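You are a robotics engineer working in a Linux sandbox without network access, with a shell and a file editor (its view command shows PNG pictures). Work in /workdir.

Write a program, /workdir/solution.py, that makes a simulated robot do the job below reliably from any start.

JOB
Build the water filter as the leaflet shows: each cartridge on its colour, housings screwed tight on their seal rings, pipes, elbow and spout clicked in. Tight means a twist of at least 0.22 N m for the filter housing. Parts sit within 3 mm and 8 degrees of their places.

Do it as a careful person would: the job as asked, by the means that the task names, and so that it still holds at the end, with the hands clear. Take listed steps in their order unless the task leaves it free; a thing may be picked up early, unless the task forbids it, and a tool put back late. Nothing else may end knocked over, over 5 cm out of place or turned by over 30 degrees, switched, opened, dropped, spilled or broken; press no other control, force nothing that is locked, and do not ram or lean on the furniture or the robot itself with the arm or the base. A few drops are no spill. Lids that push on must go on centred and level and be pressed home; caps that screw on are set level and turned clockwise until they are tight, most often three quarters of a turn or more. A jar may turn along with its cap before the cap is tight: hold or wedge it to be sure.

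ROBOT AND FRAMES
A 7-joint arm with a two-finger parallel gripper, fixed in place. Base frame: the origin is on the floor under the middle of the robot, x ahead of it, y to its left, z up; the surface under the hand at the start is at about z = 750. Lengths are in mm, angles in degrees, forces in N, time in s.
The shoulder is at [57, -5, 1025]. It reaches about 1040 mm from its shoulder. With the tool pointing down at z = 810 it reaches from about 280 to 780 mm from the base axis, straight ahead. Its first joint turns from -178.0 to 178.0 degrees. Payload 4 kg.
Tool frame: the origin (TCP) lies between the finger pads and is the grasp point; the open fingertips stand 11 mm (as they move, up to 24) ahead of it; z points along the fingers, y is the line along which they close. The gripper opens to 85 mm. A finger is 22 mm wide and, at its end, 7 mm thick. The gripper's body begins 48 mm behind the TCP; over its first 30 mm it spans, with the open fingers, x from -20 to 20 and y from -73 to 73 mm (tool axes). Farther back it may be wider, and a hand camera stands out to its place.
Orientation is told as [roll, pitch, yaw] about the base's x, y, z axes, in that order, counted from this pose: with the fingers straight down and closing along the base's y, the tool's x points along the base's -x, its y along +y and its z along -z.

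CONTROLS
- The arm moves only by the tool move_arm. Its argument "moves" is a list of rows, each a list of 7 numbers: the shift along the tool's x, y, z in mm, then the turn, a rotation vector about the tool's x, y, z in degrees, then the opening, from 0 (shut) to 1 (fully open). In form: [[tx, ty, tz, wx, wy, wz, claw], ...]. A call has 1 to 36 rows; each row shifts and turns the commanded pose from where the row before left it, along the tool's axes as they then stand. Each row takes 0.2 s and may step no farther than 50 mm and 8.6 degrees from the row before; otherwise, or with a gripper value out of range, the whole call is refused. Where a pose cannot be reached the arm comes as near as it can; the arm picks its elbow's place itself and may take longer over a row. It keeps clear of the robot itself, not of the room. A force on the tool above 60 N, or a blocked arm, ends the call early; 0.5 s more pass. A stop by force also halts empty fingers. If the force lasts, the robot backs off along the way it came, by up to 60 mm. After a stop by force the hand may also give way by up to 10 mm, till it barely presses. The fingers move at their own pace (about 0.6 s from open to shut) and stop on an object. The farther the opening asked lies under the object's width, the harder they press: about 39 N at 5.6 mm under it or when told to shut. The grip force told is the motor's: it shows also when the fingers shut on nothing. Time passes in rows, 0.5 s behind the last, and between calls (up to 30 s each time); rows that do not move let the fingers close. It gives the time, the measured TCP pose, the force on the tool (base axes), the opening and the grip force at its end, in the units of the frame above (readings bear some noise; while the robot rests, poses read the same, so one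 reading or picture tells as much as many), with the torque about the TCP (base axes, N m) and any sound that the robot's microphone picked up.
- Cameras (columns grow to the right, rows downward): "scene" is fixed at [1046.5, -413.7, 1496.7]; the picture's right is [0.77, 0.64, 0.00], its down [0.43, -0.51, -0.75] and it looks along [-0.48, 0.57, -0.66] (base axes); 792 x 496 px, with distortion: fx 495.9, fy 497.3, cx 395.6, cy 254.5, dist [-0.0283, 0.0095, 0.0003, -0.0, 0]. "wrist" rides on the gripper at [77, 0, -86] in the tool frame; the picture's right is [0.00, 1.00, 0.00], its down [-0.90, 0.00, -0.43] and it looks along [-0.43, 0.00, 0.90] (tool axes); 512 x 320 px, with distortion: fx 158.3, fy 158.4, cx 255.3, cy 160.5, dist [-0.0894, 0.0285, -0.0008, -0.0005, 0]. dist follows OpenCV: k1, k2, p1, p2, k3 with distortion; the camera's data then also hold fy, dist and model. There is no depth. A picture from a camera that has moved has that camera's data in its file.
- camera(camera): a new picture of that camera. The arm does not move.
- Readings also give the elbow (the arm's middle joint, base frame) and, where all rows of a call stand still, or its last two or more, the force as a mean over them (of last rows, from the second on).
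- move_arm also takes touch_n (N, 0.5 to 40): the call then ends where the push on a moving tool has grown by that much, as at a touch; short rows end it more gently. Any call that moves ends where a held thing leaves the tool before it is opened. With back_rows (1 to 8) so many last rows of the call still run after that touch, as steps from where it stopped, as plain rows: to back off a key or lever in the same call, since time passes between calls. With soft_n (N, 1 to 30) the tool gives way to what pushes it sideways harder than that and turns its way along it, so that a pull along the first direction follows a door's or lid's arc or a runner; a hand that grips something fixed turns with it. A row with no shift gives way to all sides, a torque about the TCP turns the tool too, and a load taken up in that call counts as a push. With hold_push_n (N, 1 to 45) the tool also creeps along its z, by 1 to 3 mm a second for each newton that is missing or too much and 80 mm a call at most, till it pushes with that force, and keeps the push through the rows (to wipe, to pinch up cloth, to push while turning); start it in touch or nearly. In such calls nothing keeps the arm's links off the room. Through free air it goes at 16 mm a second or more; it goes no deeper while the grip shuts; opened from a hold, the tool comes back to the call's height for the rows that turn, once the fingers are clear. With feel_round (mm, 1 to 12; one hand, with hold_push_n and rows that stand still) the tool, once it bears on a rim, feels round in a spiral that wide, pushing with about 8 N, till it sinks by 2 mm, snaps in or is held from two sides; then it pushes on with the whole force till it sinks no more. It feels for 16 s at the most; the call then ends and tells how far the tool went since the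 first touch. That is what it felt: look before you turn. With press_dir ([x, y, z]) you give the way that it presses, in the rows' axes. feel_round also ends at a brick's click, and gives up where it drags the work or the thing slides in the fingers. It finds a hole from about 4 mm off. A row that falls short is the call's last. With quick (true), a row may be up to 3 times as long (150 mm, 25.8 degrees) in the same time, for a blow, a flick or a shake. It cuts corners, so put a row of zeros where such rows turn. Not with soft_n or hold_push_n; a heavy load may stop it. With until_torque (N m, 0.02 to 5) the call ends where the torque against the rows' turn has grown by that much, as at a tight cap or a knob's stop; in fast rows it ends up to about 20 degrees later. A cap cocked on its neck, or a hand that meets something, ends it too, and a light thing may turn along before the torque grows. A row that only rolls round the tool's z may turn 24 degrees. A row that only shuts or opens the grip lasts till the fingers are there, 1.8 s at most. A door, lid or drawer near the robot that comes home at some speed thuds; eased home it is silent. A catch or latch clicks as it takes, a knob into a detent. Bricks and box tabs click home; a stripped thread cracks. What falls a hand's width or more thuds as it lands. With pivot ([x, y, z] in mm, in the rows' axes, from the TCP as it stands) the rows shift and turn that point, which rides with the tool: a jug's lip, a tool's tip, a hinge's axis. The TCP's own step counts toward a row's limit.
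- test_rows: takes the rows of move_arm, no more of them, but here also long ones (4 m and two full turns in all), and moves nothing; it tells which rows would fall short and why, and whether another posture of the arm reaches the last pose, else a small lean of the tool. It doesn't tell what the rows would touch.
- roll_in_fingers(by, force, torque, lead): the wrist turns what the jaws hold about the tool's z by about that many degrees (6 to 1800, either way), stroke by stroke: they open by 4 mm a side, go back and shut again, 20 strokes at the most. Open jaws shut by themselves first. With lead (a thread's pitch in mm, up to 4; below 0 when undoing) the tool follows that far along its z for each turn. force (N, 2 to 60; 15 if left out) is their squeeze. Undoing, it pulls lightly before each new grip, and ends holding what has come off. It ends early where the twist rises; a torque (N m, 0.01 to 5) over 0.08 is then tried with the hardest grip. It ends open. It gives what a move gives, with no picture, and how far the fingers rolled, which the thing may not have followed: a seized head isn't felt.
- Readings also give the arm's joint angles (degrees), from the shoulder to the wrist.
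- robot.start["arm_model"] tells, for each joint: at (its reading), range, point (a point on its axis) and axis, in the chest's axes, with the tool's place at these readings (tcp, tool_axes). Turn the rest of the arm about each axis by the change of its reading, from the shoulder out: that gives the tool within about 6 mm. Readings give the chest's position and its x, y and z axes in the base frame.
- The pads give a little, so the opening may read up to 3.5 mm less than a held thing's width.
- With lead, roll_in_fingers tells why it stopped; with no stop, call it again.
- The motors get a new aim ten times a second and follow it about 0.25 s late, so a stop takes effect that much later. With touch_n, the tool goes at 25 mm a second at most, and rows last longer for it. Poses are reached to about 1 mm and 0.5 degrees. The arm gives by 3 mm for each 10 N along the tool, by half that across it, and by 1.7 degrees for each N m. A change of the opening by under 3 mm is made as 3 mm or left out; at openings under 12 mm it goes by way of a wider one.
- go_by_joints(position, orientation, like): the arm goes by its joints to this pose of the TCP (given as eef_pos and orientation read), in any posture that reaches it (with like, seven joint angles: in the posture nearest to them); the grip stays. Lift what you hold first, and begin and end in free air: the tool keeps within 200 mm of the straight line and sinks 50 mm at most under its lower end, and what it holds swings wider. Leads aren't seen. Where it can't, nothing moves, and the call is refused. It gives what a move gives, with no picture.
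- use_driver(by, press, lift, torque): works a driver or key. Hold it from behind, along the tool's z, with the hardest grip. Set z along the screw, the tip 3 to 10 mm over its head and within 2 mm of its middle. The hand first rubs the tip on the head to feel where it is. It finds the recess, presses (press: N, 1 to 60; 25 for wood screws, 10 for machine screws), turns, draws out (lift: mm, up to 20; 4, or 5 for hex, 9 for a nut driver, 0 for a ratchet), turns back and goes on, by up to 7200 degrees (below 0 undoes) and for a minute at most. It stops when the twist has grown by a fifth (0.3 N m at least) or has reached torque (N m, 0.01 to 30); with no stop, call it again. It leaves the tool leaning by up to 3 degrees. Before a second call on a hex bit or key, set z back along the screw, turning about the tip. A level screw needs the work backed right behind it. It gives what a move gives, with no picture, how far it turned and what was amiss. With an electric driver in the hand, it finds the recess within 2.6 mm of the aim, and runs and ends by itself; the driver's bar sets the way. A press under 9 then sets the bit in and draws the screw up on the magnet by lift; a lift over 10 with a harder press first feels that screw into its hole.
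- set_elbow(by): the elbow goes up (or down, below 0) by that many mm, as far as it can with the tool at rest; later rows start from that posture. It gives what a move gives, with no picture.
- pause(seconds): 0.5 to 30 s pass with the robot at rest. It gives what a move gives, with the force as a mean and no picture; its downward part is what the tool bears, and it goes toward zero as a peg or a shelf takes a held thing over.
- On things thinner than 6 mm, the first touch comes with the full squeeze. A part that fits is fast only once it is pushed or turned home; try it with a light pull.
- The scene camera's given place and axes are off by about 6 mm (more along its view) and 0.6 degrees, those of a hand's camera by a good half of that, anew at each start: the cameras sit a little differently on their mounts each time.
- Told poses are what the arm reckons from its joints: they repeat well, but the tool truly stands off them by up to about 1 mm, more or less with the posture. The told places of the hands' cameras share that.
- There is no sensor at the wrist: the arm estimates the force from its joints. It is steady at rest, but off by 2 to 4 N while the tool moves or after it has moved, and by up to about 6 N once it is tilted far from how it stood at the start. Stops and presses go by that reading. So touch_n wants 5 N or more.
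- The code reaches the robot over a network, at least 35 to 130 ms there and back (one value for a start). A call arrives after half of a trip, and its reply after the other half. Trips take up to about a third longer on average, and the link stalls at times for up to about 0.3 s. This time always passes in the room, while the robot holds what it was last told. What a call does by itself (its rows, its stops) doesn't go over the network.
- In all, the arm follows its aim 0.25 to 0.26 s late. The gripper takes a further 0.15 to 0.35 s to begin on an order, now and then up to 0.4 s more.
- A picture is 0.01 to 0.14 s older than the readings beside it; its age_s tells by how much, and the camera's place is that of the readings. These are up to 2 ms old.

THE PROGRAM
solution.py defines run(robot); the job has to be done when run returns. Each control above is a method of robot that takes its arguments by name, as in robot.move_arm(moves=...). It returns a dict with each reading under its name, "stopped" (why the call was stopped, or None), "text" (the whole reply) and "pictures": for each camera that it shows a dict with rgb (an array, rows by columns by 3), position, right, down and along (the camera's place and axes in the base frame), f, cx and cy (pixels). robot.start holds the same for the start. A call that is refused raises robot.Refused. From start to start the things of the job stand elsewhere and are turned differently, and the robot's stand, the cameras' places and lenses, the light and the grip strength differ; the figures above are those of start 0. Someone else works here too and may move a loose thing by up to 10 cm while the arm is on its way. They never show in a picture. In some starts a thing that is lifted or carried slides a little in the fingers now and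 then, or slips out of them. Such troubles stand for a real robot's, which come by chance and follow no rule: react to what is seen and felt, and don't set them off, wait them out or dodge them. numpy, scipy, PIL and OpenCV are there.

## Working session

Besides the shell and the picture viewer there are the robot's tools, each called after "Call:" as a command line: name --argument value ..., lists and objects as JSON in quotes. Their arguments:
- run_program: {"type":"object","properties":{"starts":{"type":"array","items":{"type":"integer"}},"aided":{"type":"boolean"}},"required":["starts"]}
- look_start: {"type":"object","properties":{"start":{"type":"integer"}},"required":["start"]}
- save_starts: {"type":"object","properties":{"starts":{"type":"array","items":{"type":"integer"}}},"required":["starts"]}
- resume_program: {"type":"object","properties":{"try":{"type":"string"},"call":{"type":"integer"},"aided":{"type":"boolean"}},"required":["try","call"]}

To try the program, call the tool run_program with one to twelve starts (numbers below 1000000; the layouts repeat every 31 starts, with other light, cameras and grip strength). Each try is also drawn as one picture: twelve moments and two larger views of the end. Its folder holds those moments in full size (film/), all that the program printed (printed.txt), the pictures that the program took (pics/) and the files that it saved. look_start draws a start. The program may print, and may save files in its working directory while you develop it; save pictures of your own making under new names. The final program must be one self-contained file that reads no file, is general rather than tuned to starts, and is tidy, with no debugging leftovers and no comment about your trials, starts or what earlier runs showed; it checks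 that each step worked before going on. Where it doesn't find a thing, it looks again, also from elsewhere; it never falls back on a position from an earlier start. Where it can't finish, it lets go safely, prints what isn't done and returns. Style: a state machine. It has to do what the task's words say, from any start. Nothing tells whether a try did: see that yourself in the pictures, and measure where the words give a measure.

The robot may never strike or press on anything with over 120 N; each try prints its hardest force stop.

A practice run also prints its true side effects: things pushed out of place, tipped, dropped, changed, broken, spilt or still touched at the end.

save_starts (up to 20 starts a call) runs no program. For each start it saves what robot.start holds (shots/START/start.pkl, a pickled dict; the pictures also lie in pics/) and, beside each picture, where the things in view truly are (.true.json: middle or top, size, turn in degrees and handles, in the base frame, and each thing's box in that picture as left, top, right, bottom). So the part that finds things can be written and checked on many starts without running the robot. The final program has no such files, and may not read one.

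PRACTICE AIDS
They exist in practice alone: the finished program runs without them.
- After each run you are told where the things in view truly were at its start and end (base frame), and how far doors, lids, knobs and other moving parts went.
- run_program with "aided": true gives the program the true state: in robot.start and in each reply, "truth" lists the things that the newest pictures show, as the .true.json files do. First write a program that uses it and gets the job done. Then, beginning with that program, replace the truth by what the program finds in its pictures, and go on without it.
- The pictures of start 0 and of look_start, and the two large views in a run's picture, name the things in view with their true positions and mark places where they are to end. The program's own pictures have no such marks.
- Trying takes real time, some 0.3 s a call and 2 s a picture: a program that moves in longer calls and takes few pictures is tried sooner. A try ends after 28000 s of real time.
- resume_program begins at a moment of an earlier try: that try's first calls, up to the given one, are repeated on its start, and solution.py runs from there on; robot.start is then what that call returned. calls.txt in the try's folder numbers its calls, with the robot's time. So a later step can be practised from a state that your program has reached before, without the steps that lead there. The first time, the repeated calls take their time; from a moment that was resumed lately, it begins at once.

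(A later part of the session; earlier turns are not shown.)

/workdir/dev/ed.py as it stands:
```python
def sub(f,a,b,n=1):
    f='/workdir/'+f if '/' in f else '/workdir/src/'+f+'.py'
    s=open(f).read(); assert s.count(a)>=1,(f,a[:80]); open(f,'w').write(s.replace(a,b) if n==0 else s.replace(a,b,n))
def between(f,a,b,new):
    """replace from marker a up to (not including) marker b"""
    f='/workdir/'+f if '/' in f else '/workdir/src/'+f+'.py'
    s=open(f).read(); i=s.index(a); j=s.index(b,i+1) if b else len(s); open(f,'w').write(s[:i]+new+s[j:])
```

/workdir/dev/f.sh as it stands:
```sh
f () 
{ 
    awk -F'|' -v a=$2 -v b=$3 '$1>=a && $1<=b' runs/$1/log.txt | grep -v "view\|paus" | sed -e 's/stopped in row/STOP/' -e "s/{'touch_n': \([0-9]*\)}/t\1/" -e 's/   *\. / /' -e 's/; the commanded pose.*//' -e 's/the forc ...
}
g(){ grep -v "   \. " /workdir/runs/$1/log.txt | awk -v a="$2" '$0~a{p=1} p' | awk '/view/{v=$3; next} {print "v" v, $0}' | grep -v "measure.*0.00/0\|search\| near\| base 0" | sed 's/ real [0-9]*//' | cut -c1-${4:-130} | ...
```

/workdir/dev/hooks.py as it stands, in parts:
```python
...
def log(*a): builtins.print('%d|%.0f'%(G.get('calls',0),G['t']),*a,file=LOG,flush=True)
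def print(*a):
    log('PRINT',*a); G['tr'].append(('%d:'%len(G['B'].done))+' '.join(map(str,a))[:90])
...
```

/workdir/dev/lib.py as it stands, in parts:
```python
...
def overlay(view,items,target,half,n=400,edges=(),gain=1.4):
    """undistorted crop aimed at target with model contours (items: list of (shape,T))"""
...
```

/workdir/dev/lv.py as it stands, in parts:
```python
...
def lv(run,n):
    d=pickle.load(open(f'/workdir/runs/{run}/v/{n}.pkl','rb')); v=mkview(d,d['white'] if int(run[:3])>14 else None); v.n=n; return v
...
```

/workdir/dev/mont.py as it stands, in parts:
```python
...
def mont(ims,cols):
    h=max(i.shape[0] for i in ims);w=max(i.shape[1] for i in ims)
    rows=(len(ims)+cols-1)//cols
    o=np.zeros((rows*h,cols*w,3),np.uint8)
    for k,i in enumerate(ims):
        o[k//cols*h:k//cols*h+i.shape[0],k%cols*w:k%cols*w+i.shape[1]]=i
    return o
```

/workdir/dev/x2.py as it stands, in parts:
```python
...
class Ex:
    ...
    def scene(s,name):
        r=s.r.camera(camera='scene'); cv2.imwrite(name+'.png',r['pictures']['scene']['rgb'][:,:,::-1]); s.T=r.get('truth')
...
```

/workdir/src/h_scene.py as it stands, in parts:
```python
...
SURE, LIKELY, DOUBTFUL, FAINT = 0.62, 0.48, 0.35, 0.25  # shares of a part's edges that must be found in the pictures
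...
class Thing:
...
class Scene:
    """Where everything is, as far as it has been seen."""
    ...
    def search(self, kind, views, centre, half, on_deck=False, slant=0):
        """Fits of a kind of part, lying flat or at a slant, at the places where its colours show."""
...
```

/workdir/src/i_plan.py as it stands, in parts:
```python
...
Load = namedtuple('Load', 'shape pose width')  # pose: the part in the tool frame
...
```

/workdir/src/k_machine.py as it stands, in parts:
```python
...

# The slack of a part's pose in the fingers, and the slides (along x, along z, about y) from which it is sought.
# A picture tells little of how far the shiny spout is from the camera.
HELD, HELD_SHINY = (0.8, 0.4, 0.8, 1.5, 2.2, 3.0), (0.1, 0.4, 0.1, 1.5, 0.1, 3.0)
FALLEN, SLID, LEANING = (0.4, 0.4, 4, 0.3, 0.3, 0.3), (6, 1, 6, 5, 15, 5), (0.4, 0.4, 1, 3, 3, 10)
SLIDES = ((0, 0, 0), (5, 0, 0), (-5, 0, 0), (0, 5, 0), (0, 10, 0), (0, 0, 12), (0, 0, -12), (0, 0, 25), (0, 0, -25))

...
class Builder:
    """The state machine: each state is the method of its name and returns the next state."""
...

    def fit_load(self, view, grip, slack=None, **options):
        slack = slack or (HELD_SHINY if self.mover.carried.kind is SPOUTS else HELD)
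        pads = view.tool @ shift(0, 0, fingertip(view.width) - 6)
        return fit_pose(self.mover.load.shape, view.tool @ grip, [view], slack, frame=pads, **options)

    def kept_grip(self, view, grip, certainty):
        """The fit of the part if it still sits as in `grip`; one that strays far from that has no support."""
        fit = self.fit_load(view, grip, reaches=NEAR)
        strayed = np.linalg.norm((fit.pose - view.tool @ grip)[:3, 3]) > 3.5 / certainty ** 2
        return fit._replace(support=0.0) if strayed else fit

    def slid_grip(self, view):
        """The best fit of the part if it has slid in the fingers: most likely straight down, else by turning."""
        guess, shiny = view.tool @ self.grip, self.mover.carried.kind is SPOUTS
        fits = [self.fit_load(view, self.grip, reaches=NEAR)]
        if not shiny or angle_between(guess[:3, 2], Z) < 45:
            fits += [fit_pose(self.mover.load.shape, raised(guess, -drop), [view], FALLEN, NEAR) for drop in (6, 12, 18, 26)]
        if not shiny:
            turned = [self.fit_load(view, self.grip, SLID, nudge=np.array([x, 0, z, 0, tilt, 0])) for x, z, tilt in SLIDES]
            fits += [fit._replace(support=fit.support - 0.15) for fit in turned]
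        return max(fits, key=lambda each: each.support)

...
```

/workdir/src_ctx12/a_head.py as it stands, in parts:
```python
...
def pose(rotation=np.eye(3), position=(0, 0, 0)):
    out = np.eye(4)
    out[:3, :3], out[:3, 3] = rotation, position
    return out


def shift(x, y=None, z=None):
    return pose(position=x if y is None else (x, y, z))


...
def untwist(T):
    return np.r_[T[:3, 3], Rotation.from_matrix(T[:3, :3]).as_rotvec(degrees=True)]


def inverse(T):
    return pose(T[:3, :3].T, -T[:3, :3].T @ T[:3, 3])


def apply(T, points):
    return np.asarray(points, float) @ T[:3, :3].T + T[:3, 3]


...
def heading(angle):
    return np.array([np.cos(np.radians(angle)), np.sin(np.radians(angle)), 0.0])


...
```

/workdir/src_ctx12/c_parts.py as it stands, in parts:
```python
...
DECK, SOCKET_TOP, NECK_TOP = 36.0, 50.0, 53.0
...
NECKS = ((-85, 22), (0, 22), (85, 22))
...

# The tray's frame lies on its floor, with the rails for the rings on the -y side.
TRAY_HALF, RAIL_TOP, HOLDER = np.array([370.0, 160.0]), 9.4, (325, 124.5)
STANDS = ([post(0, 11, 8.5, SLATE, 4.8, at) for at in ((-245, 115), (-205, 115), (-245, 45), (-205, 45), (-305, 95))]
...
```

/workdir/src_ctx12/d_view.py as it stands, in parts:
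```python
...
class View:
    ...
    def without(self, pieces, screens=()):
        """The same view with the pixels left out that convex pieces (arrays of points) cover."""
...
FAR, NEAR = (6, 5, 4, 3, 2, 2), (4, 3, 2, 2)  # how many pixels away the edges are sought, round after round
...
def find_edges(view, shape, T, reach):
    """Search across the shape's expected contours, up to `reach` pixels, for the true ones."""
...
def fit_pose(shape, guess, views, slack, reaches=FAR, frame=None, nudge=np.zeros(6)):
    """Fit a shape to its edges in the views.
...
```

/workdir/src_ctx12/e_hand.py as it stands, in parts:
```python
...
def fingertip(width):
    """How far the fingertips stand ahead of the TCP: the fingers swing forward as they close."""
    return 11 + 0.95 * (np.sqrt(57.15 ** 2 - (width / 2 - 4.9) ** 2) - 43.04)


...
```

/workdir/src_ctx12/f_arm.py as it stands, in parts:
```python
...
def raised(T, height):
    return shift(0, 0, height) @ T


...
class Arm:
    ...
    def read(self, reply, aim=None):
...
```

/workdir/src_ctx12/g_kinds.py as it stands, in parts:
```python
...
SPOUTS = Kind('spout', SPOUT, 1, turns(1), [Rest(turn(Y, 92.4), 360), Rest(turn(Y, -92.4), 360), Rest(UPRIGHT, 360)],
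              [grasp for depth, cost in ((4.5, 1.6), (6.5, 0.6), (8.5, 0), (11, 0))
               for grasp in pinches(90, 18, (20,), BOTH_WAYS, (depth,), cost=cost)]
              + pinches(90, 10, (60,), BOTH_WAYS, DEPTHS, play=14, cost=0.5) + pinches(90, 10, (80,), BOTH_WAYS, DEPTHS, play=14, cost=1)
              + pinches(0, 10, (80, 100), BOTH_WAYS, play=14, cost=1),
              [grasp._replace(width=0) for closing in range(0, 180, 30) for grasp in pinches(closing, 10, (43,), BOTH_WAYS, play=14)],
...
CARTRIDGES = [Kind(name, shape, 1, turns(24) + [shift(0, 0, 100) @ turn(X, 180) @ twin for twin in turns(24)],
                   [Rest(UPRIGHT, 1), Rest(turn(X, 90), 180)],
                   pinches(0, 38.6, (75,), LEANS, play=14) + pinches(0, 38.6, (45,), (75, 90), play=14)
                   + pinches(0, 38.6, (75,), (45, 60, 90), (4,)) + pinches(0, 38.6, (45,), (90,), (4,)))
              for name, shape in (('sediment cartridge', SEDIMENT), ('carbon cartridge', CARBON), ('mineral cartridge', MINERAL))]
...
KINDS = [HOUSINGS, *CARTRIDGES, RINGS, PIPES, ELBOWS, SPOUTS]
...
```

```bash
cd /workdir; . dev/f.sh; for r in 031_start238 031_start230; do n=$(grep "PRINT CARRY" runs/$r/log.txt | cut -d'|' -f1); grep " plan elbow" runs/$r/log.txt | head -3; f $r $((n-7)) $n 120; echo; done
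cat > dev/t27.py <<'E'
import re,glob,collections
C=collections.defaultdict(lambda:[0,0,0])
for f in sorted(glob.glob('/workdir/runs/02[2346]*/log.txt')+glob.glob('/workdir/runs/03[1-9]*/log.txt')):
    if int(f.split('start')[1].split('/')[0])>=3100: continue
    key=None
    for l in open(f):
        m=re.search(r' plan (.*?) (seat|park).* (w\d+) (gc\S+)',l)
        if m: key=(m[1].split()[-1],m[3],m[4]); 
        if ' CARRY ' in l: C[key][0]+=1
        if 'slipped out' in l: C[key][1]+=1
        if 'SLID' in l: C[key][2]+=1
for k in sorted(C): print(k,C[k])
E
python3 dev/t27.py
```

```text
149|220  plan elbow park cost 13.2 w36 gc1.4 lean 6>0 r 470>586
207|309  plan elbow seat yaw -165 cost 9.0 w36 gc1.4 lean 50>44 r 598>605
158 move 1  p [289.0 370.7 781.5] F [0.1 0.3 2.1] Mz 0.03 w 36.7   
159 move 2  p [288.9 370.6 781.5] F [0.5 0.8 2.1] Mz 0.03 w 36.7   
160 move 5 t11 p [289.5 370.7 801.8] F [0.5 -0.1 0.3] Mz 0.11 w 36.7   
160 CARRY 2 elbow real 307
162  inhand 0.64/82 loose 0.76   [-0.4 0.5 -0.2 -0.3 1.6 1.3]
163 move 5  p [289.2 370.3 925.4] F [-0.4 2.0 0.2] Mz 0.03 w 36.7   
164 move 13  p [69.2 582.6 924.0] F [-0.5 0.4 0.8] Mz 0.10 w 36.7   
165 move 9 t15 p [69.6 581.9 797.5] F [0.0 0.5 2.5] Mz 0.05 w 25.7 STOP 9: the held thing left the tool
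165 PRINT CARRY: the elbow slipped out of the fingers
165 RECOVER 2 elbow real 319

148|224  plan elbow park cost 14.4 w15 gc1.4 lean 0>0 r 722>723
202|295  plan elbow park cost 13.4 w15 gc1.4 lean 4>4 r 718>722
238|355  plan elbow seat yaw -29 cost 7.8 w36 gc1.4 lean 59>30 r 699>591
155 move 3 t15 p [276.4 668.3 801.9] F [-1.4 0.0 1.6] Mz -0.05 w 25.5   
156 move 3 t9 p [277.2 668.5 787.9] F [-1.4 -0.1 1.7] Mz -0.01 w 25.5   
157 move 1  p [277.2 668.5 788.0] F [-1.4 -0.1 1.7] Mz 0.00 w 16.0   
158 move 2  p [277.2 668.5 788.0] F [-1.4 -0.1 1.7] Mz -0.01 w 16.0   
159 move 5 t11 p [277.3 668.7 808.5] F [-0.8 -0.8 0.1] Mz -0.10 w 16.0   
159 CARRY 2 elbow real 293
161  inhand 0.79/28 loose 0.88   [-0.9 0.0 -0.5 -0.0 0.3 -1.1]
162 move 6  p [271.6 651.2 895.0] F [-1.1 -0.4 1.0] Mz -0.14 w 0.0 STOP 5: the held thing left the tool
162 PRINT CARRY: the elbow slipped out of the fingers
162 RECOVER 2 elbow real 297

('cartridge', 'w38', 'gc0.0') [137, 1, 7]
('cartridge', 'w38', 'gc1.2') [2, 0, 1]
('elbow', 'w15', 'gc1.4') [9, 1, 0]
('elbow', 'w15', 'gc1.9') [3, 0, 0]
('elbow', 'w36', 'gc0.9') [7, 1, 0]
('elbow', 'w36', 'gc1.4') [48, 3, 0]
('elbow', 'w36', 'gc1.9') [1, 0, 0]
('elbow', 'w37', 'gc1.9') [14, 0, 0]
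('housing', 'w33', 'gc0.0') [130, 2, 1]
('pipe', 'w15', 'gc5.0') [8, 0, 0]
('pipe', 'w37', 'gc1.4') [4, 0, 0]
('pipe', 'w56', 'gc0.0') [73, 0, 0]
('pipe', 'w56', 'gc0.6') [2, 0, 0]
('pipe', 'w56', 'gc1.1') [6, 0, 0]
('ring', 'w6', 'gc0.0') [134, 2, 0]
('spout', 'w10', 'gc0.5') [3, 0, 0]
('spout', 'w10', 'gc1.0') [1, 0, 0]
('spout', 'w10', 'gc1.1') [1, 0, 0]
('spout', 'w10', 'gc1.4') [2, 0, 0]
('spout', 'w10', 'gc1.6') [5, 1, 0]
('spout', 'w10', 'gc1.9') [1, 0, 0]
('spout', 'w10', 'gc2.1') [1, 0, 0]
('spout', 'w10', 'gc3.4') [1, 0, 0]
('spout', 'w10', 'gc5.4') [1, 0, 0]
('spout', 'w10', 'gc5.9') [2, 0, 0]
('spout', 'w11', 'gc5.8') [1, 0, 0]
('spout', 'w17', 'gc8.7') [1, 0, 0]
('spout', 'w18', 'gc0.1') [20, 0, 0]
('spout', 'w18', 'gc0.6') [9, 0, 4]
('spout', 'w18', 'gc1.1') [8, 1, 2]
('spout', 'w18', 'gc1.2') [1, 0, 0]
('spout', 'w18', 'gc1.4') [4, 0, 2]
('spout', 'w18', 'gc1.9') [4, 0, 0]
('spout', 'w18', 'gc2.1') [1, 0, 0]
('spout', 'w18', 'gc2.7') [2, 0, 0]
('spout', 'w18', 'gc2.9') [2, 1, 1]
```

```bash
cd /workdir && cat > dev/t28.py <<'E'
import re,glob,collections,numpy as np
R=collections.defaultdict(list); ev=[]
for f in sorted(glob.glob('/workdir/runs/02[2346]*/log.txt')+glob.glob('/workdir/runs/03[1-9]*/log.txt')):
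    if int(f.split('start')[1].split('/')[0])>=3100: continue
    key=None;k=0;n=0
    for l in open(f):
        m=re.search(r' plan (.*?) (seat|park).* (w\d+) (gc\S+)',l)
        if m: key=(m[1].split()[-1],m[3],m[4]); k=0; n+=1
        if ' inhand' in l:
            k+=1; v=np.array(l[l.index('[')+1:l.index(']')].split(),float)
            if k==2: R[key].append((np.linalg.norm(v[:3]),np.linalg.norm(v[3:])))
        if 'slipped out' in l or 'SLID' in l: ev.append((f.split('/')[3][9:],n,key[0],l.split()[0].split('|')[1],'out' if 'slipped' in l else 'slid'))
for k in sorted(R):
    if k[0] in('elbow','pipe') and len(R[k])>5: print(k,len(R[k]),np.round(np.percentile(R[k],[50,90,100],axis=0).T,1).tolist())
print([e for e in ev if e[2]!='spout'])
E
python3 dev/t28.py
```

```text
('elbow', 'w15', 'gc1.4') 8 [[0.3, 0.5, 0.6], [1.6, 2.2, 3.2]]
('elbow', 'w36', 'gc0.9') 6 [[0.4, 0.6, 0.7], [0.8, 1.4, 1.5]]
('elbow', 'w36', 'gc1.4') 45 [[0.1, 0.5, 1.7], [0.5, 2.1, 7.9]]
('elbow', 'w37', 'gc1.9') 14 [[0.3, 0.9, 1.1], [0.9, 1.4, 1.8]]
('pipe', 'w15', 'gc5.0') 8 [[0.2, 0.5, 0.5], [0.6, 1.1, 1.4]]
('pipe', 'w56', 'gc0.0') 73 [[0.3, 0.6, 1.1], [1.3, 3.0, 13.2]]
('pipe', 'w56', 'gc1.1') 6 [[0.2, 1.5, 2.6], [0.3, 3.9, 6.5]]
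[('129', 12, 'housing', '751', 'out'), ('140', 5, 'ring', '434', 'out'), ('145', 9, 'cartridge', '895', 'slid'), ('145', 11, 'cartridge', '1124', 'out'), ('145', 12, 'cartridge', '1194', 'slid'), ('159', 4, 'elbow', '311', 'out'), ('159', 8, 'ring', '662', 'out'), ('168', 4, 'elbow', '293', 'out'), ('201', 10, 'housing', '687', 'slid'), ('204', 3, 'elbow', '260', 'out'), ('218', 8, 'cartridge', '593', 'slid'), ('218', 8, 'cartridge', '600', 'slid'), ('218', 8, 'cartridge', '664', 'slid'), ('230', 3, 'elbow', '247', 'out'), ('238', 3, 'elbow', '256', 'out'), ('238', 9, 'cartridge', '722', 'slid'), ('238', 9, 'cartridge', '832', 'slid'), ('238', 9, 'cartridge', '856', 'slid'), ('244', 13, 'housing', '1055', 'out')]
```

```bash
cd /workdir && . dev/f.sh; g 031_start218 "PLAN 6" 24 140; echo; g 031_start238 "PLAN 7" 32 140
```

```text
v 370|559 PLAN 6 sediment cartridge
v 370|559  plan sediment cartridge seat yaw 165 cost 0.2 w38 gc0.0 lean 15>15 r 793>748
v 370|559 PICK 6 sediment cartridge
v72 376|568  measure sediment cartridge 0.99/220 moved [0.0 0.2 -0.0] at [444.1 664.5 804.6] up [0.0, 0.0, 1.0]
v72 381|576 CARRY 6 sediment cartridge
v73 383|578  inhand 0.88/72    [0.5 -0.4 0.9 0.4 -0.1 -0.1]
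v73 386|588 SEAT 6 sediment cartridge
v75 391|593  inhand 0.91/76 loose 0.95 again 0.90 0.90 SLID [1.1 -0.2 -0.7 0.4 5.6 -0.1]
v77 397|600  inhand 0.72/80 loose 0.79 again 0.76 0.76 SLID [2.3 -0.1 -0.6 -0.1 6.0 0.5]
v78 410|621  inhand 0.54/91 loose 0.70   [-0.0 -0.0 -0.0 0.0 0.0 0.0]
v79 423|641  inhand 0.60/92 loose 0.68   [-0.0 -0.0 -0.0 0.0 0.0 0.0]
v81 438|664  inhand 0.60/89 loose 0.80 again 0.68 0.76 SLID [-3.8 0.1 -0.2 -0.7 -11.0 0.1]
v81 453|686 CHECK 6 sediment cartridge
v83 458|690  atseat 0.84/124 [-0.1 -0.0 0.0 -0.3 -0.4 -0.0]
v83 458|690 NEXT_STEP 7 carbon cartridge
v83 458|690 LOCATE 7 carbon cartridge
v85 465|700  measure carbon cartridge 1.00/143 moved [1.1 1.0 -0.1] at [360.6 469.7 804.6] up [0.0, 0.0, 1.0]
v85 465|700 PLAN 7 carbon cartridge
v85 465|700  plan carbon cartridge seat yaw 165 cost 0.2 w38 gc0.0 lean 0>0 r 592>728
v85 465|700 PICK 7 carbon cartridge
v86 471|706  measure carbon cartridge 1.00/219 moved [0.2 -0.1 -0.1] at [360.8 469.7 804.5] up [-0.0, 0.0, 1.0]
v86 476|715 CARRY 7 carbon cartridge
v87 478|716  inhand 0.95/68    [0.4 -0.6 0.4 0.1 -0.5 0.5]
v87 481|725 SEAT 7 carbon cartridge

v 469|691 PLAN 7 carbon cartridge
v 469|691  plan carbon cartridge seat yaw -15 cost 0.2 w38 gc0.0 lean 15>14 r 734>692
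v 469|691 PICK 7 carbon cartridge
v93 475|698  measure carbon cartridge 0.96/203 moved [0.0 -0.1 0.0] at [414.3 613.1 804.6] up [-0.0, 0.0, 1.0]
v93 480|705 CARRY 7 carbon cartridge
v94 482|706  inhand 0.97/54    [0.2 0.8 0.4 -0.7 -0.2 0.3]
v94 485|714 SEAT 7 carbon cartridge
v95 487|716  inhand 0.86/60    [-0.1 0.2 0.4 -0.1 2.8 0.3]
v97 493|722  inhand 0.93/61 loose 0.96 again 0.74 0.78 SLID [-0.1 0.3 0.7 -0.8 6.2 -0.4]
v98 504|740  inhand 0.88/65    [0.1 0.2 0.6 -0.8 2.2 -0.3]
v100 521|764  inhand 0.78/70 loose 0.89 again 0.67 0.65  [0.1 0.2 0.6 -0.8 2.2 -0.3]
v101 534|785  inhand 0.89/65    [0.0 0.2 0.7 -1.1 2.4 -0.4]
v103 550|808  inhand 0.84/70 loose 0.95 again 0.93 0.58  [0.0 0.2 0.7 -1.1 2.4 -0.4]
v105 566|832  inhand 0.89/66 loose 0.93 again 0.56 0.69 SLID [0.1 0.3 0.8 -3.3 6.8 -1.7]
v107 582|856  inhand 0.77/76 loose 0.97 again 0.52 0.96 SLID [-0.5 -0.3 -0.5 4.9 -12.9 0.6]
v107 599|881 CHECK 7 carbon cartridge
v109 604|884  atseat 0.94/99 [0.1 0.2 -1.5 0.2 0.3 0.0]
v109 604|884 NEXT_STEP 8 mineral cartridge
v109 604|884 LOCATE 8 mineral cartridge
v111 611|893  measure mineral cartridge 0.96/250 moved [0.3 -0.8 -0.1] at [266.5 497.9 804.6] up [0.0, 0.0, 1.0]
v111 611|893 PLAN 8 mineral cartridge
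v111 611|893  plan mineral cartridge seat yaw 164 cost 0.0 w38 gc0.0 lean 0>0 r 564>720
v111 611|893 PICK 8 mineral cartridge
v112 617|900  measure mineral cartridge 0.95/380 moved [-0.1 0.0 -0.0] at [266.5 497.9 804.6] up [0.0, 0.0, 1.0]
v112 622|908 CARRY 8 mineral cartridge
v113 624|909  inhand 0.87/106    [-0.1 0.7 0.1 -0.6 -0.5 0.3]
v113 627|918 SEAT 8 mineral cartridge
v114 629|919  inhand 0.79/106 loose 0.79   [0.0 0.0 0.0 0.0 0.0 0.0]
v115 632|922  inhand 0.81/106    [0.0 0.2 -0.1 0.1 -0.0 0.0]
v115 646|940 CHECK 8 mineral cartridge
v117 651|943  atseat 0.91/239 [-0.2 0.2 -0.2 0.1 0.1 -0.0]
v117 651|943 NEXT_STEP 9 housing
```

```bash
cd /workdir && cat > dev/t29.py <<'E'
exec(open('/workdir/dev/lv.py').read().split("if __name__")[0])
ims=[]
for r,ns in (('031_start218',(73,74,75)),('031_start238',(94,95,96))):
    k,grip=lv(r,ns[0]+1).d['load']; sh=KINDS[k].shape
    for n in ns:
        v=lv(r,n); T=v.tool@grip; pads=v.tool@shift(0,0,fingertip(v.width)-6)
        f=fit_pose(sh,T,[v],HELD,NEAR,pads); e=find_edges(v,sh,T,4)
        print(r,n,'%.2f/%d'%(f.support,f.sought),untwist(inverse(pads)@f.pose@inverse(T)@pads))
        ims.append(overlay(v,[(sh,T)],apply(T,(0,0,40)),55,n=400,edges=[e],gain=1.2))
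cv2.imwrite('/workdir/dev/z.png',mont(ims,3))
E
python3 dev/t29.py
```

```text
031_start218 73 0.87/72 [-0.14 -0.04  0.17  0.01  0.04 -0.09]
031_start218 74 0.90/76 [ 0.62 -0.22 -0.38  0.31  4.49 -0.1 ]
031_start218 75 0.90/77 [ 0.83 -0.24 -0.44  0.37  5.69 -0.07]
031_start238 94 0.93/54 [ 0.    0.16  0.02  0.08 -0.    0.36]
031_start238 95 0.87/60 [-0.14  0.21  0.42 -0.07  2.85  0.25]
031_start238 96 0.93/61 [ 0.24  0.45  0.31 -1.    4.22 -0.39]
```

View /workdir/dev/z.png

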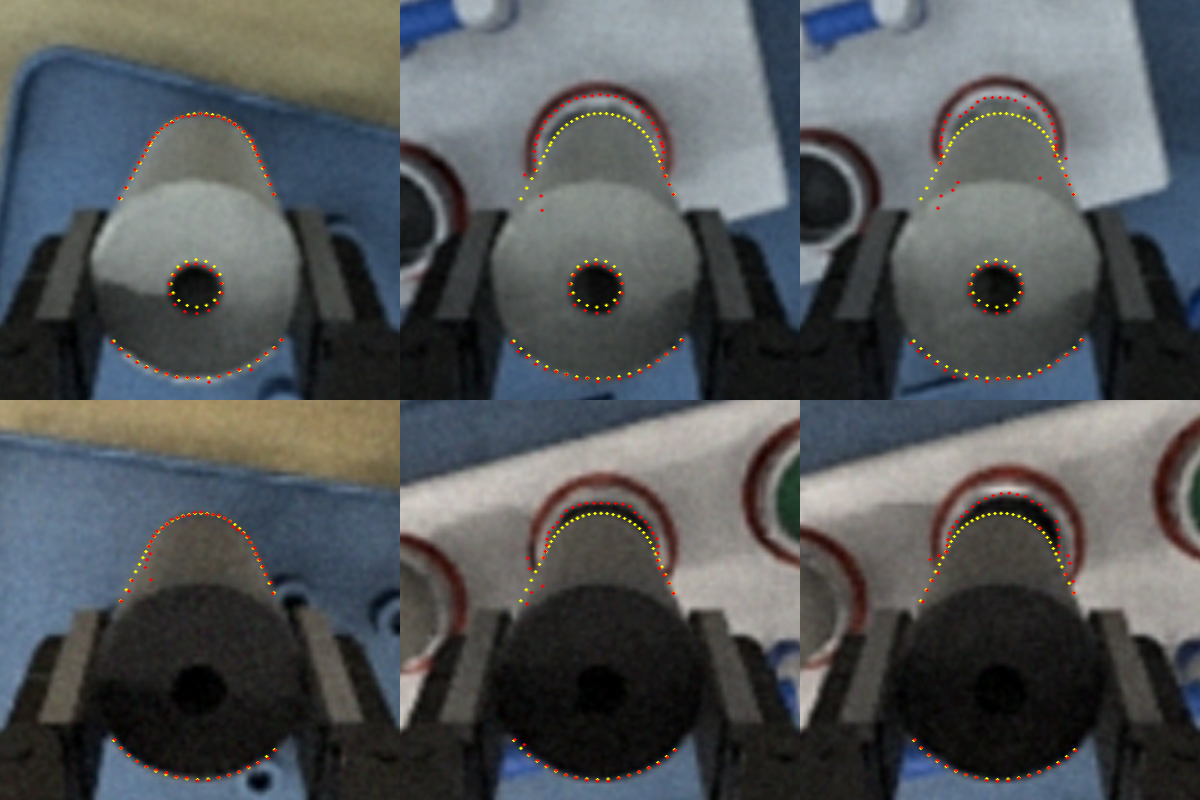

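```bash
cd /workdir && cat > dev/t30.py <<'E'
exec(open('/workdir/dev/lv.py').read().split("if __name__")[0])
import re,collections
R=collections.defaultdict(list)
for f in sorted(glob.glob('/workdir/runs/02[346]*/log.txt')+glob.glob('/workdir/runs/031*/log.txt')):
    r=f.split('/')[3]; L=open(f).read()
    for m in re.finditer(r'SEAT \d+ (\w+) cartridge.*?view (\d+).*?view (\d+)',L,re.S):
        d0=lv(r,int(m[2])).d; k,grip=d0['load']; sh=KINDS[k].shape
        for n in (int(m[2]),int(m[3])):
            v=lv(r,n); T=v.tool@grip; pads=v.tool@shift(0,0,fingertip(v.width)-6)
            necks=[apply(v.d['base']@shift(*at,0),[30*heading(a)+z*Z for a in range(0,360,20) for z in (DECK,NECK_TOP)]) for at in NECKS]
            for name,vv,sl in (('A',v,HELD),('B',v.without(necks),HELD),('C',v.without(necks),(0.8,0.4,0.8,0.5,0.5,3))):
                fit=fit_pose(sh,T,[vv],sl,NEAR,pads); e=(fit.pose-T)[:3,3]
                R[m[1],name].append((np.hypot(*e[:2]),abs(e[2]),fit.support,fit.sought))
for k in sorted(R): a=np.array(R[k]); print(k,len(a),'foot',np.percentile(a[:,0],[50,90,100]),'z',np.percentile(a[:,1],[90,100]),'sup',np.percentile(a[:,2],[0,10,50]),'n',np.percentile(a[:,3],[0,50]))
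E
time python3 dev/t30.py
```

```text
('carbon', 'A') 84 foot [ 4.68  7.7  12.8 ] z [0.45 3.19] sup [0.43 0.83 0.91] n [44. 76.]
('carbon', 'B') 84 foot [0.38 1.02 9.18] z [0.17 3.05] sup [0.   0.85 0.97] n [16. 33.]
('carbon', 'C') 84 foot [0.19 0.39 5.3 ] z [0.21 3.28] sup [0.   0.85 0.97] n [16. 32.]
('mineral', 'A') 78 foot [0.38 1.04 1.76] z [0.43 3.5 ] sup [0.67 0.72 0.81] n [ 95. 110.]
('mineral', 'B') 78 foot [0.95 1.38 2.46] z [0.33 3.8 ] sup [0.4  0.48 0.76] n [41. 80.]
('mineral', 'C') 78 foot [0.49 0.77 1.75] z [0.34 3.68] sup [0.4  0.47 0.76] n [40. 80.]
('sediment', 'A') 78 foot [ 2.35  9.54 11.72] z [0.89 1.24] sup [0.67 0.75 0.85] n [76.  91.5]
('sediment', 'B') 78 foot [2.77 3.24 3.59] z [0.34 0.75] sup [0.76 0.86 0.95] n [35. 48.]
('sediment', 'C') 78 foot [0.47 0.64 0.78] z [0.47 0.8 ] sup [0.73 0.83 0.94] n [35. 48.]
real	0m22.696s
user	0m22.363s
sys	0m0.172s
```

```bash
cd /workdir && python3 - <<'E'
exec(open('/workdir/dev/ed.py').read())
sub('k_machine',"""# The slack of a part's pose in the fingers, and the slides (along x, along z, about y) from which it is sought.
# A picture tells little of how far the shiny spout is from the camera.
HELD, HELD_SHINY = (0.8, 0.4, 0.8, 1.5, 2.2, 3.0), (0.1, 0.4, 0.1, 1.5, 0.1, 3.0)
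""","""# The slack of a part's pose in the fingers, and the slides (along x, along z, about y) from which it is sought.
# A picture tells little of how far the shiny spout is from the camera, or of how a cartridge leans over its neck.
HELD = {kind: (0.8, 0.4, 0.8, 0.5, 0.5, 3.0) if kind in CARTRIDGES else (0.8, 0.4, 0.8, 1.5, 2.2, 3.0) for kind in KINDS}
HELD[SPOUTS] = (0.1, 0.4, 0.1, 1.5, 0.1, 3.0)
""")
between('k_machine',"    def fit_load(self","    def kept_grip(",'''    def fit_load(self, view, guess, slack, frame=None, **options):
        """Fit the held part; a cartridge is not sought in front of the necks, whose floors have its colour."""
        kind = self.mover.carried.kind
        view = view.without([apply(self.scene.base, piece) for piece in NECK_PIECES if kind in CARTRIDGES])
        return fit_pose(kind.shape, guess, [view], slack, frame=frame, **options)

''')
E
grep -n "fit_load\|HELD\b\|HELD_SHINY" src/*.py dev/hooks.py | cut -c1-170; sed -n 1,99p src/d_view.py
```

```text
src/k_machine.py:24:HELD = {kind: (0.8, 0.4, 0.8, 0.5, 0.5, 3.0) if kind in CARTRIDGES else (0.8, 0.4, 0.8, 1.5, 2.2, 3.0) for kind in KINDS}
src/k_machine.py:25:HELD[SPOUTS] = (0.1, 0.4, 0.1, 1.5, 0.1, 3.0)
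src/k_machine.py:270:    def fit_load(self, view, guess, slack, frame=None, **options):
src/k_machine.py:278:        fit = self.fit_load(view, grip, reaches=NEAR)
src/k_machine.py:285:        fits = [self.fit_load(view, self.grip, reaches=NEAR)]
src/k_machine.py:289:            turned = [self.fit_load(view, self.grip, SLID, nudge=np.array([x, 0, z, 0, tilt, 0])) for x, z, tilt in SLIDES]
dev/hooks.py:55:    if slack is HELD or slack is HELD_SHINY or slack is SLID or slack is FALLEN: G.setdefault('fits',[]).append((r.support,r.sought))
# ---------------------------------------------------------------------------------------------- pictures

TRAY_TINT, WOOD_TINT = np.array([-0.215, 0.215, -0.60]), np.array([0.095, -0.30, -0.32])


def tints(rgb):
    """Per pixel: log red/green, log blue/green and log brightness."""
    logs = np.log(cv2.GaussianBlur(rgb.astype(np.float32), (0, 0), 0.6) + 4)
    return np.dstack([logs[..., 0] - logs[..., 1], logs[..., 2] - logs[..., 1], logs.mean(2)])


def white_point(tint):
    """The tint that white has in a picture, judged by the tray; None if too little of that shows.

    Whatever the colour cast, the hues of the tray, the table and white things lie the same way to each other.
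    """
    pixels = tint[::2, ::2].reshape(-1, 3)
    pixels = pixels[pixels[:, 2] > 3.4]
    hues, casts = KDTree(pixels[::4, :2]), lattice(*[np.linspace(-0.3, 0.3, 31)] * 2, [0])[:, :2]
    counts = [hues.query_ball_point(casts + hue, 0.04, return_length=True) for hue in (TRAY_TINT[:2], WOOD_TINT[:2], (0, 0))]
    likelihood = np.log(np.array(counts) + 15).T @ [1.5, 1, 1] - (casts ** 2).sum(1) / 0.2 ** 2
    guess = TRAY_TINT[:2] + casts[likelihood.argmax()]
    for width in (0.1, 0.07, 0.05):
        near = pixels[np.linalg.norm(pixels[:, :2] - guess[:2], axis=1) < width]
        if len(near) < 600:
            return None
        guess = np.median(near, axis=0)
    return guess - TRAY_TINT


class View:
    """A picture with its camera model and, per pixel, how well it matches each colour."""

    def __init__(self, picture, whites):
        """whites: the white points of this camera's pictures so far; this one's is added."""
        self.told = pose(np.array([picture['right'], picture['down'], picture['along']]).T, picture['position'])
        self.told[:3, :3] = Rotation.from_matrix(self.told[:3, :3]).as_matrix()
        self.pose = self.told
        self.focus = np.array([picture['f'], picture.get('fy', picture['f'])])
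        self.centre = np.array([picture['cx'], picture['cy']])
        self.lens = np.array(picture.get('dist', np.zeros(5)), float)
        self.rgb = np.array(picture['rgb'], np.uint8)
        self.free = np.ones(self.rgb.shape[:2], np.uint8)
        self.screens = []  # (shape, pose) of solids that hide what lies behind them
        tint = tints(self.rgb)
        own = white_point(tint)
        if own is not None:
            whites.append(own)
        self.white = np.median(whites, axis=0) if whites else np.array([-0.04, 0.03, 5.0])
        if own is not None:
            self.white[2] = (self.white[2] + own[2]) / 2
        red, blue, light = np.moveaxis(tint - self.white.astype(np.float32), 2, 0)
        hue = np.hypot(red, blue + 0.02)
        neutral = ramp(hue, 0.22, 0.12)
        slate = ramp(np.hypot(red - TRAY_TINT[0], blue - TRAY_TINT[1]), 0.14, 0.08)
        wood = ramp(np.hypot(red - WOOD_TINT[0], blue - WOOD_TINT[1]), 0.14, 0.08)
        blend = np.minimum(*(cv2.dilate(cv2.erode(match, np.ones((3, 3))), np.ones((7, 7))) for match in (slate, wood)))  # looks grey
        self.match = {
            WHITE: neutral * ramp(light, -0.85, -0.45),
            PALE: neutral * ramp(light, -1.4, -1.0),
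            GREY: neutral * ramp(light, -1.6, -1.3) * ramp(light, -0.15, -0.45),
            BLACK: ramp(hue, 0.27, 0.17) * ramp(light, -0.55, -0.85),
            CHROME: np.maximum(ramp(hue, 0.24, 0.12) * ramp(light, -1.2, -0.7) * (1 - blend), ramp(light, -0.12, 0.1) * (1 - wood)),
            BLUE: ramp(blue, 0.28, 0.42),
            GREEN: ramp(red, -0.12, -0.28) * ramp(blue, 0.08, -0.08),
            RED: ramp(red, 0.14, 0.32),
            SLATE: slate,
            GROUND: np.maximum(slate, wood),
            SHADE: ramp(light, -0.1, -1.2),
        }

    def project(self, points, camera=None):
        """The pixels of points; those that the lens cannot show land far outside the picture."""
        camera = self.pose if camera is None else camera
        local = (points - camera[:3, 3]) @ camera[:3, :3]
        depth = np.maximum(local[..., 2], 1e-3)
        x, y = np.clip(local[..., 0] / depth, -3, 3), np.clip(local[..., 1] / depth, -3, 3)
        k1, k2, p1, p2, k3 = self.lens
        rr = x * x + y * y
        capped = np.minimum(rr, 3.6)
        scale = 1 + capped * (k1 + capped * (k2 + capped * k3))
        return np.stack([x * scale + 2 * p1 * x * y + p2 * (rr + 2 * x * x),
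                         y * scale + 2 * p2 * x * y + p1 * (rr + 2 * y * y)], -1) * self.focus + self.centre

    def rays(self, pixels):
        matrix = np.array([[self.focus[0], 0, self.centre[0]], [0, self.focus[1], self.centre[1]], [0, 0, 1]])
        flat = cv2.undistortPointsIter(np.reshape(pixels, (-1, 1, 2)).astype(float), matrix, self.lens, None, None,
                                       (cv2.TERM_CRITERIA_COUNT, 12, 0))[:, 0]
        return unit(np.c_[flat, np.ones(len(flat))]) @ self.pose[:3, :3].T

    @staticmethod
    def sample(image, pixels):
        """An image's values at an array (rows, columns, 2) of pixels; zero outside it."""
        return cv2.remap(image, pixels.astype(np.float32), None, cv2.INTER_LINEAR)

    def shows(self, pixels):
        return self.sample(self.free, pixels) > 0

    def without(self, pieces, screens=()):
```

```bash
cd /workdir && python3 - <<'E'
exec(open('/workdir/dev/ed.py').read())
between('k_machine',"    def fit_load(self","    def kept_grip(",'''    def unconfused(self, view):
        """The view less the necks if a cartridge is held, as their floors have its colour."""
        return view.without([apply(self.scene.base, piece) for piece in NECK_PIECES if self.mover.carried.kind in CARTRIDGES])

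    def fit_load(self, view, grip, slack=None, **options):
        kind, pads = self.mover.carried.kind, view.tool @ shift(0, 0, fingertip(view.width) - 6)
        return fit_pose(kind.shape, view.tool @ grip, [self.unconfused(view)], slack or HELD[kind], frame=pads, **options)

''')
sub('k_machine',"raised(guess, -drop), [view], FALLEN, NEAR)","raised(guess, -drop), [self.unconfused(view)], FALLEN, NEAR)")
sub('c_parts',"\n# The tray's frame","NECK_PIECES = [np.array([(*at, z) + 30 * heading(angle) for angle in range(0, 360, 20) for z in (DECK, NECK_TOP)]) for at in NECKS]\n\n# The tray's frame")
sub('dev/hooks.py',"slack is HELD or slack is HELD_SHINY or","any(slack is h for h in HELD.values()) or")
E
cat > dev/t31.py <<'E'
exec(open('/workdir/dev/lv.py').read().split("if __name__")[0])
import re,collections,types
R=collections.defaultdict(list)
for f in sorted(glob.glob('/workdir/runs/02[346]*/log.txt')+glob.glob('/workdir/runs/031*/log.txt')):
    r=f.split('/')[3]; L=open(f).read()
    for m in re.finditer(r'SEAT \d+ (\w+) cartridge.*?view (\d+).*?view (\d+)',L,re.S):
        d0=lv(r,int(m[2])).d; k,grip=d0['load']; sh=KINDS[k].shape
        b=Builder.__new__(Builder); b.scene=Scene(); b.scene.base=d0['base']; b.grip=grip
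        b.mover=types.SimpleNamespace(carried=Thing(KINDS[k],grip),load=Load(sh,grip,38))
        for n in (int(m[2]),int(m[3])):
            v=lv(r,n); fit=b.kept_grip(v,grip,0.8); slid=b.slid_grip(v) if fit.support<0.8 else fit
            bad=slid.support>max(fit.support+0.15,SURE); e=(slid.pose-v.tool@grip)[:3,3]
            R[m[1]].append(bad)
            if bad: print(r,n,m[1],'%.2f %.2f'%(fit.support,slid.support),e)
            # a simulated slide: the part is believed 12 mm higher than it is
            if n==int(m[2]):
                b.grip=inverse(v.tool)@raised(v.tool@grip,12); fit=b.kept_grip(v,b.grip,0.8); slid=b.slid_grip(v) if fit.support<0.8 else fit; b.grip=grip
                R[m[1]+' slide'].append(slid.support>max(fit.support+0.15,SURE) and np.linalg.norm((slid.pose-v.tool@grip)[:3,3])<3)
for k in R: print(k,sum(R[k]),len(R[k]))
E
time python3 dev/t31.py
```

```text
023_start145 86 carbon 0.00 0.99 [ -0.01  -0.24 -15.9 ]
023_start145 87 carbon 0.00 0.99 [ -0.01  -0.22 -16.12]
023_start145 148 carbon 0.00 0.95 [-1.09 -5.19 -1.91]
sediment 0 78
sediment slide 39 39
carbon 3 84
carbon slide 39 42
mineral 0 78
mineral slide 29 39
real	1m22.900s
user	1m22.463s
sys	0m0.189s
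```

```bash
cd /workdir && sed -e "s/SEAT \\\\d+ (\\\\w+) cartridge/SEAT \\\\d+ (mineral) cartridge/" -e "s/R\[m\[1\]+' slide'\].append(\(.*\))$/R[m[1]+' slide'].append(\1); R[m[1]+' slide'][-1] or print('%.2f %.2f'%(fit.support,slid.support),(slid.pose-v.tool@grip)[:3,3])/" dev/t31.py > /tmp/t31.py; python3 /tmp/t31.py & (sed -e "s/^import re,collections,types/import re,collections,types; NECK_PIECES=[]/" /tmp/t31.py > /tmp/t32.py; python3 /tmp/t32.py > /tmp/b.txt); wait; echo unmasked; cat /tmp/b.txt
```

```text
0.09 0.48 [-0.02 -0.02 -0.56]
0.00 0.50 [-0.03  0.01 -0.54]
0.10 0.47 [ 0.04 -0.01 -0.09]
0.14 0.45 [-0.09  0.04 -1.07]
0.15 0.54 [-0.08 -0.03 -0.53]
0.15 0.50 [ 0.01 -0.03 -0.16]
0.30 0.80 [ 0.14  0.14 -5.37]
0.15 0.41 [ 0.05 -0.07 -0.53]
0.30 0.76 [ 0.17 -0.09 -3.58]
0.00 0.48 [ 0.09 -0.03 -0.16]
mineral 0 78
mineral slide 29 39
unmasked
0.54 0.69 [-0.31 -0.31 -0.22]
0.37 0.83 [ 0.01  0.15 -5.33]
0.55 0.70 [ 0.21  0.28 -0.61]
0.47 0.83 [-0.03 -0.25 -3.57]
mineral 0 78
mineral slide 35 39
```

```bash
cd /workdir && cat > dev/t29.py <<'E'
exec(open('/workdir/dev/lv.py').read().split("if __name__")[0])
import re
ims=[];S=[]
for f in sorted(glob.glob('/workdir/runs/031*/log.txt')):
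    r=f.split('/')[3]; m=re.search(r'SEAT \d+ mineral cartridge.*?view (\d+)',open(f).read(),re.S); n=int(m[1])
    v=lv(r,n); k,grip=v.d['load']; sh=KINDS[k].shape; T=v.tool@grip; pads=v.tool@shift(0,0,fingertip(v.width)-6)
    v=v.without([apply(v.d['base'],p) for p in NECK_PIECES])
    fit=fit_pose(sh,T,[v],HELD[KINDS[k]],NEAR,pads); e=find_edges(v,sh,fit.pose,2)
    S.append((fit.support,overlay(v,[(sh,fit.pose)],apply(T,(0,0,70)),42,n=400,edges=[e],gain=1.2),[(s,int((e.sections==s).sum()),round(float(e.weights[e.sections==s].mean()),2)) for s in set(e.sections)]))
S.sort(key=lambda s:s[0])
for s in S[:2]+S[-1:]: print('%.2f'%s[0],s[2]); ims.append(s[1])
cv2.imwrite('/workdir/dev/z.png',mont(ims,3))
E
python3 dev/t29.py; sed -n 1,75p src/b_shape.py
```

```text
0.40 [(np.int64(12), 45, 0.44)]
0.48 [(np.int64(12), 44, 0.46)]
0.84 [(np.int64(12), 84, 0.91)]
# ---------------------------------------------------------------------------------------------- shapes

WHITE, PALE, GREY, BLACK, CHROME, BLUE, GREEN, RED, SLATE, GROUND, SHADE, CLEAR = range(12)
NOTHING = -1
HORIZON = 20.0  # gaps wider than this count as free

Rod = namedtuple('Rod', 'start end radius colour bore', defaults=[0.0])


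def post(low, high, radius, colour, bore=0.0, at=(0, 0)):
    return Rod((*at, low), (*at, high), radius, colour, bore)


class Shape:
    """A solid made of coloured rods and tubes; blocks are points on further convex pieces, which only take up room."""

    def __init__(self, rods, blocks=(), backdrop=NOTHING):
        self.rods, self.backdrop = rods, backdrop
        self.start = np.array([rod.start for rod in rods], float)
        span = np.array([rod.end for rod in rods], float) - self.start
        self.length, self.axis = np.linalg.norm(span, axis=1), unit(span)
        self.radius, self.colour, self.bore = (np.array(column) for column in list(zip(*rods))[2:])
        self.section = 2 * self.colour + ((self.colour == CHROME) & (self.radius > 6))  # each must show for a fit to count
        self.pieces = [self.mantle(i, 4.0) for i in range(len(rods))] + list(blocks)
        self.skin = np.vstack(self.pieces)
        self.cores = [self.core(i) for i in range(len(rods))]
        self.middle = (self.skin.min(0) + self.skin.max(0)) / 2
        self.reach = np.linalg.norm(self.skin - self.middle, axis=1).max()

    def circle(self, index, radius, spacing):
        """Radial directions round a rod, about `spacing` apart at that radius."""
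        axis = self.axis[index]
        u = unit(np.cross(axis, X if abs(axis[0]) < 0.9 else Y))
        angles = np.linspace(0, 2 * np.pi, 4 * max(2, round(np.pi * radius / spacing / 2)), endpoint=False)
        return np.outer(np.cos(angles), u) + np.outer(np.sin(angles), np.cross(axis, u))

    def mantle(self, index, spacing):
        """Points on a rod's surface."""
        rod = self.rods[index]
        line = np.linspace(rod.start, rod.end, 2 + int(self.length[index] / spacing / 1.5))
        points = [line[:, None] + rod.radius * self.circle(index, rod.radius, spacing)]
        for radius in np.arange(rod.radius - spacing, rod.bore - 1, -spacing):
            points.append(line[[0, -1], None] + radius * self.circle(index, radius, spacing))
        return np.vstack([ring.reshape(-1, 3) for ring in points])

    def core(self, index):
        """Points well within a rod."""
        rod = self.rods[index]
        line = np.linspace(rod.start, rod.end, 3 + 2 * int(self.length[index] / 8))[1:-1]
        radius = (rod.radius + rod.bore) / 2 if rod.bore else 0.7 * rod.radius
        return (line[:, None] + radius * self.circle(index, radius, 10)).reshape(-1, 3) if rod.radius > 12 else line

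    def knots(self):
        """Points on the rods' axes, well apart and the thickest first, each with its rod's radius."""
        knots = []
        for rod, share in product(sorted(self.rods, key=lambda rod: -rod.radius), (0.5, 0.15, 0.85)):
            point = np.add(rod.start, share * np.subtract(rod.end, rod.start))
            if all(np.linalg.norm(point - other) > 24 for other, _ in knots):
                knots.append((point, rod.radius))
        return knots

    def distance(self, points):
        """The distance of points from the solid; negative inside."""
        offset = np.asarray(points)[:, None] - self.start
        along = np.einsum('nmk,mk->nm', offset, self.axis)
        radial = np.sqrt(np.maximum(np.einsum('nmk,nmk->nm', offset, offset) - along ** 2, 0))
        across = np.maximum(radial - self.radius, np.where(self.bore > 0, self.bore - radial, -np.inf))
        beyond = np.maximum(-along, along - self.length)
        outside = np.hypot(np.maximum(across, 0), np.maximum(beyond, 0))
        return (outside + np.minimum(np.maximum(across, beyond), 0)).min(1)

    def gap(self, T, points):
        """The distance from the solid with the pose T to the nearest of the points, up to HORIZON."""
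        near = points[np.linalg.norm(points - apply(T, self.middle), axis=1) < self.reach + HORIZON]
        return self.distance(apply(inverse(T), near)).min(initial=HORIZON)
```

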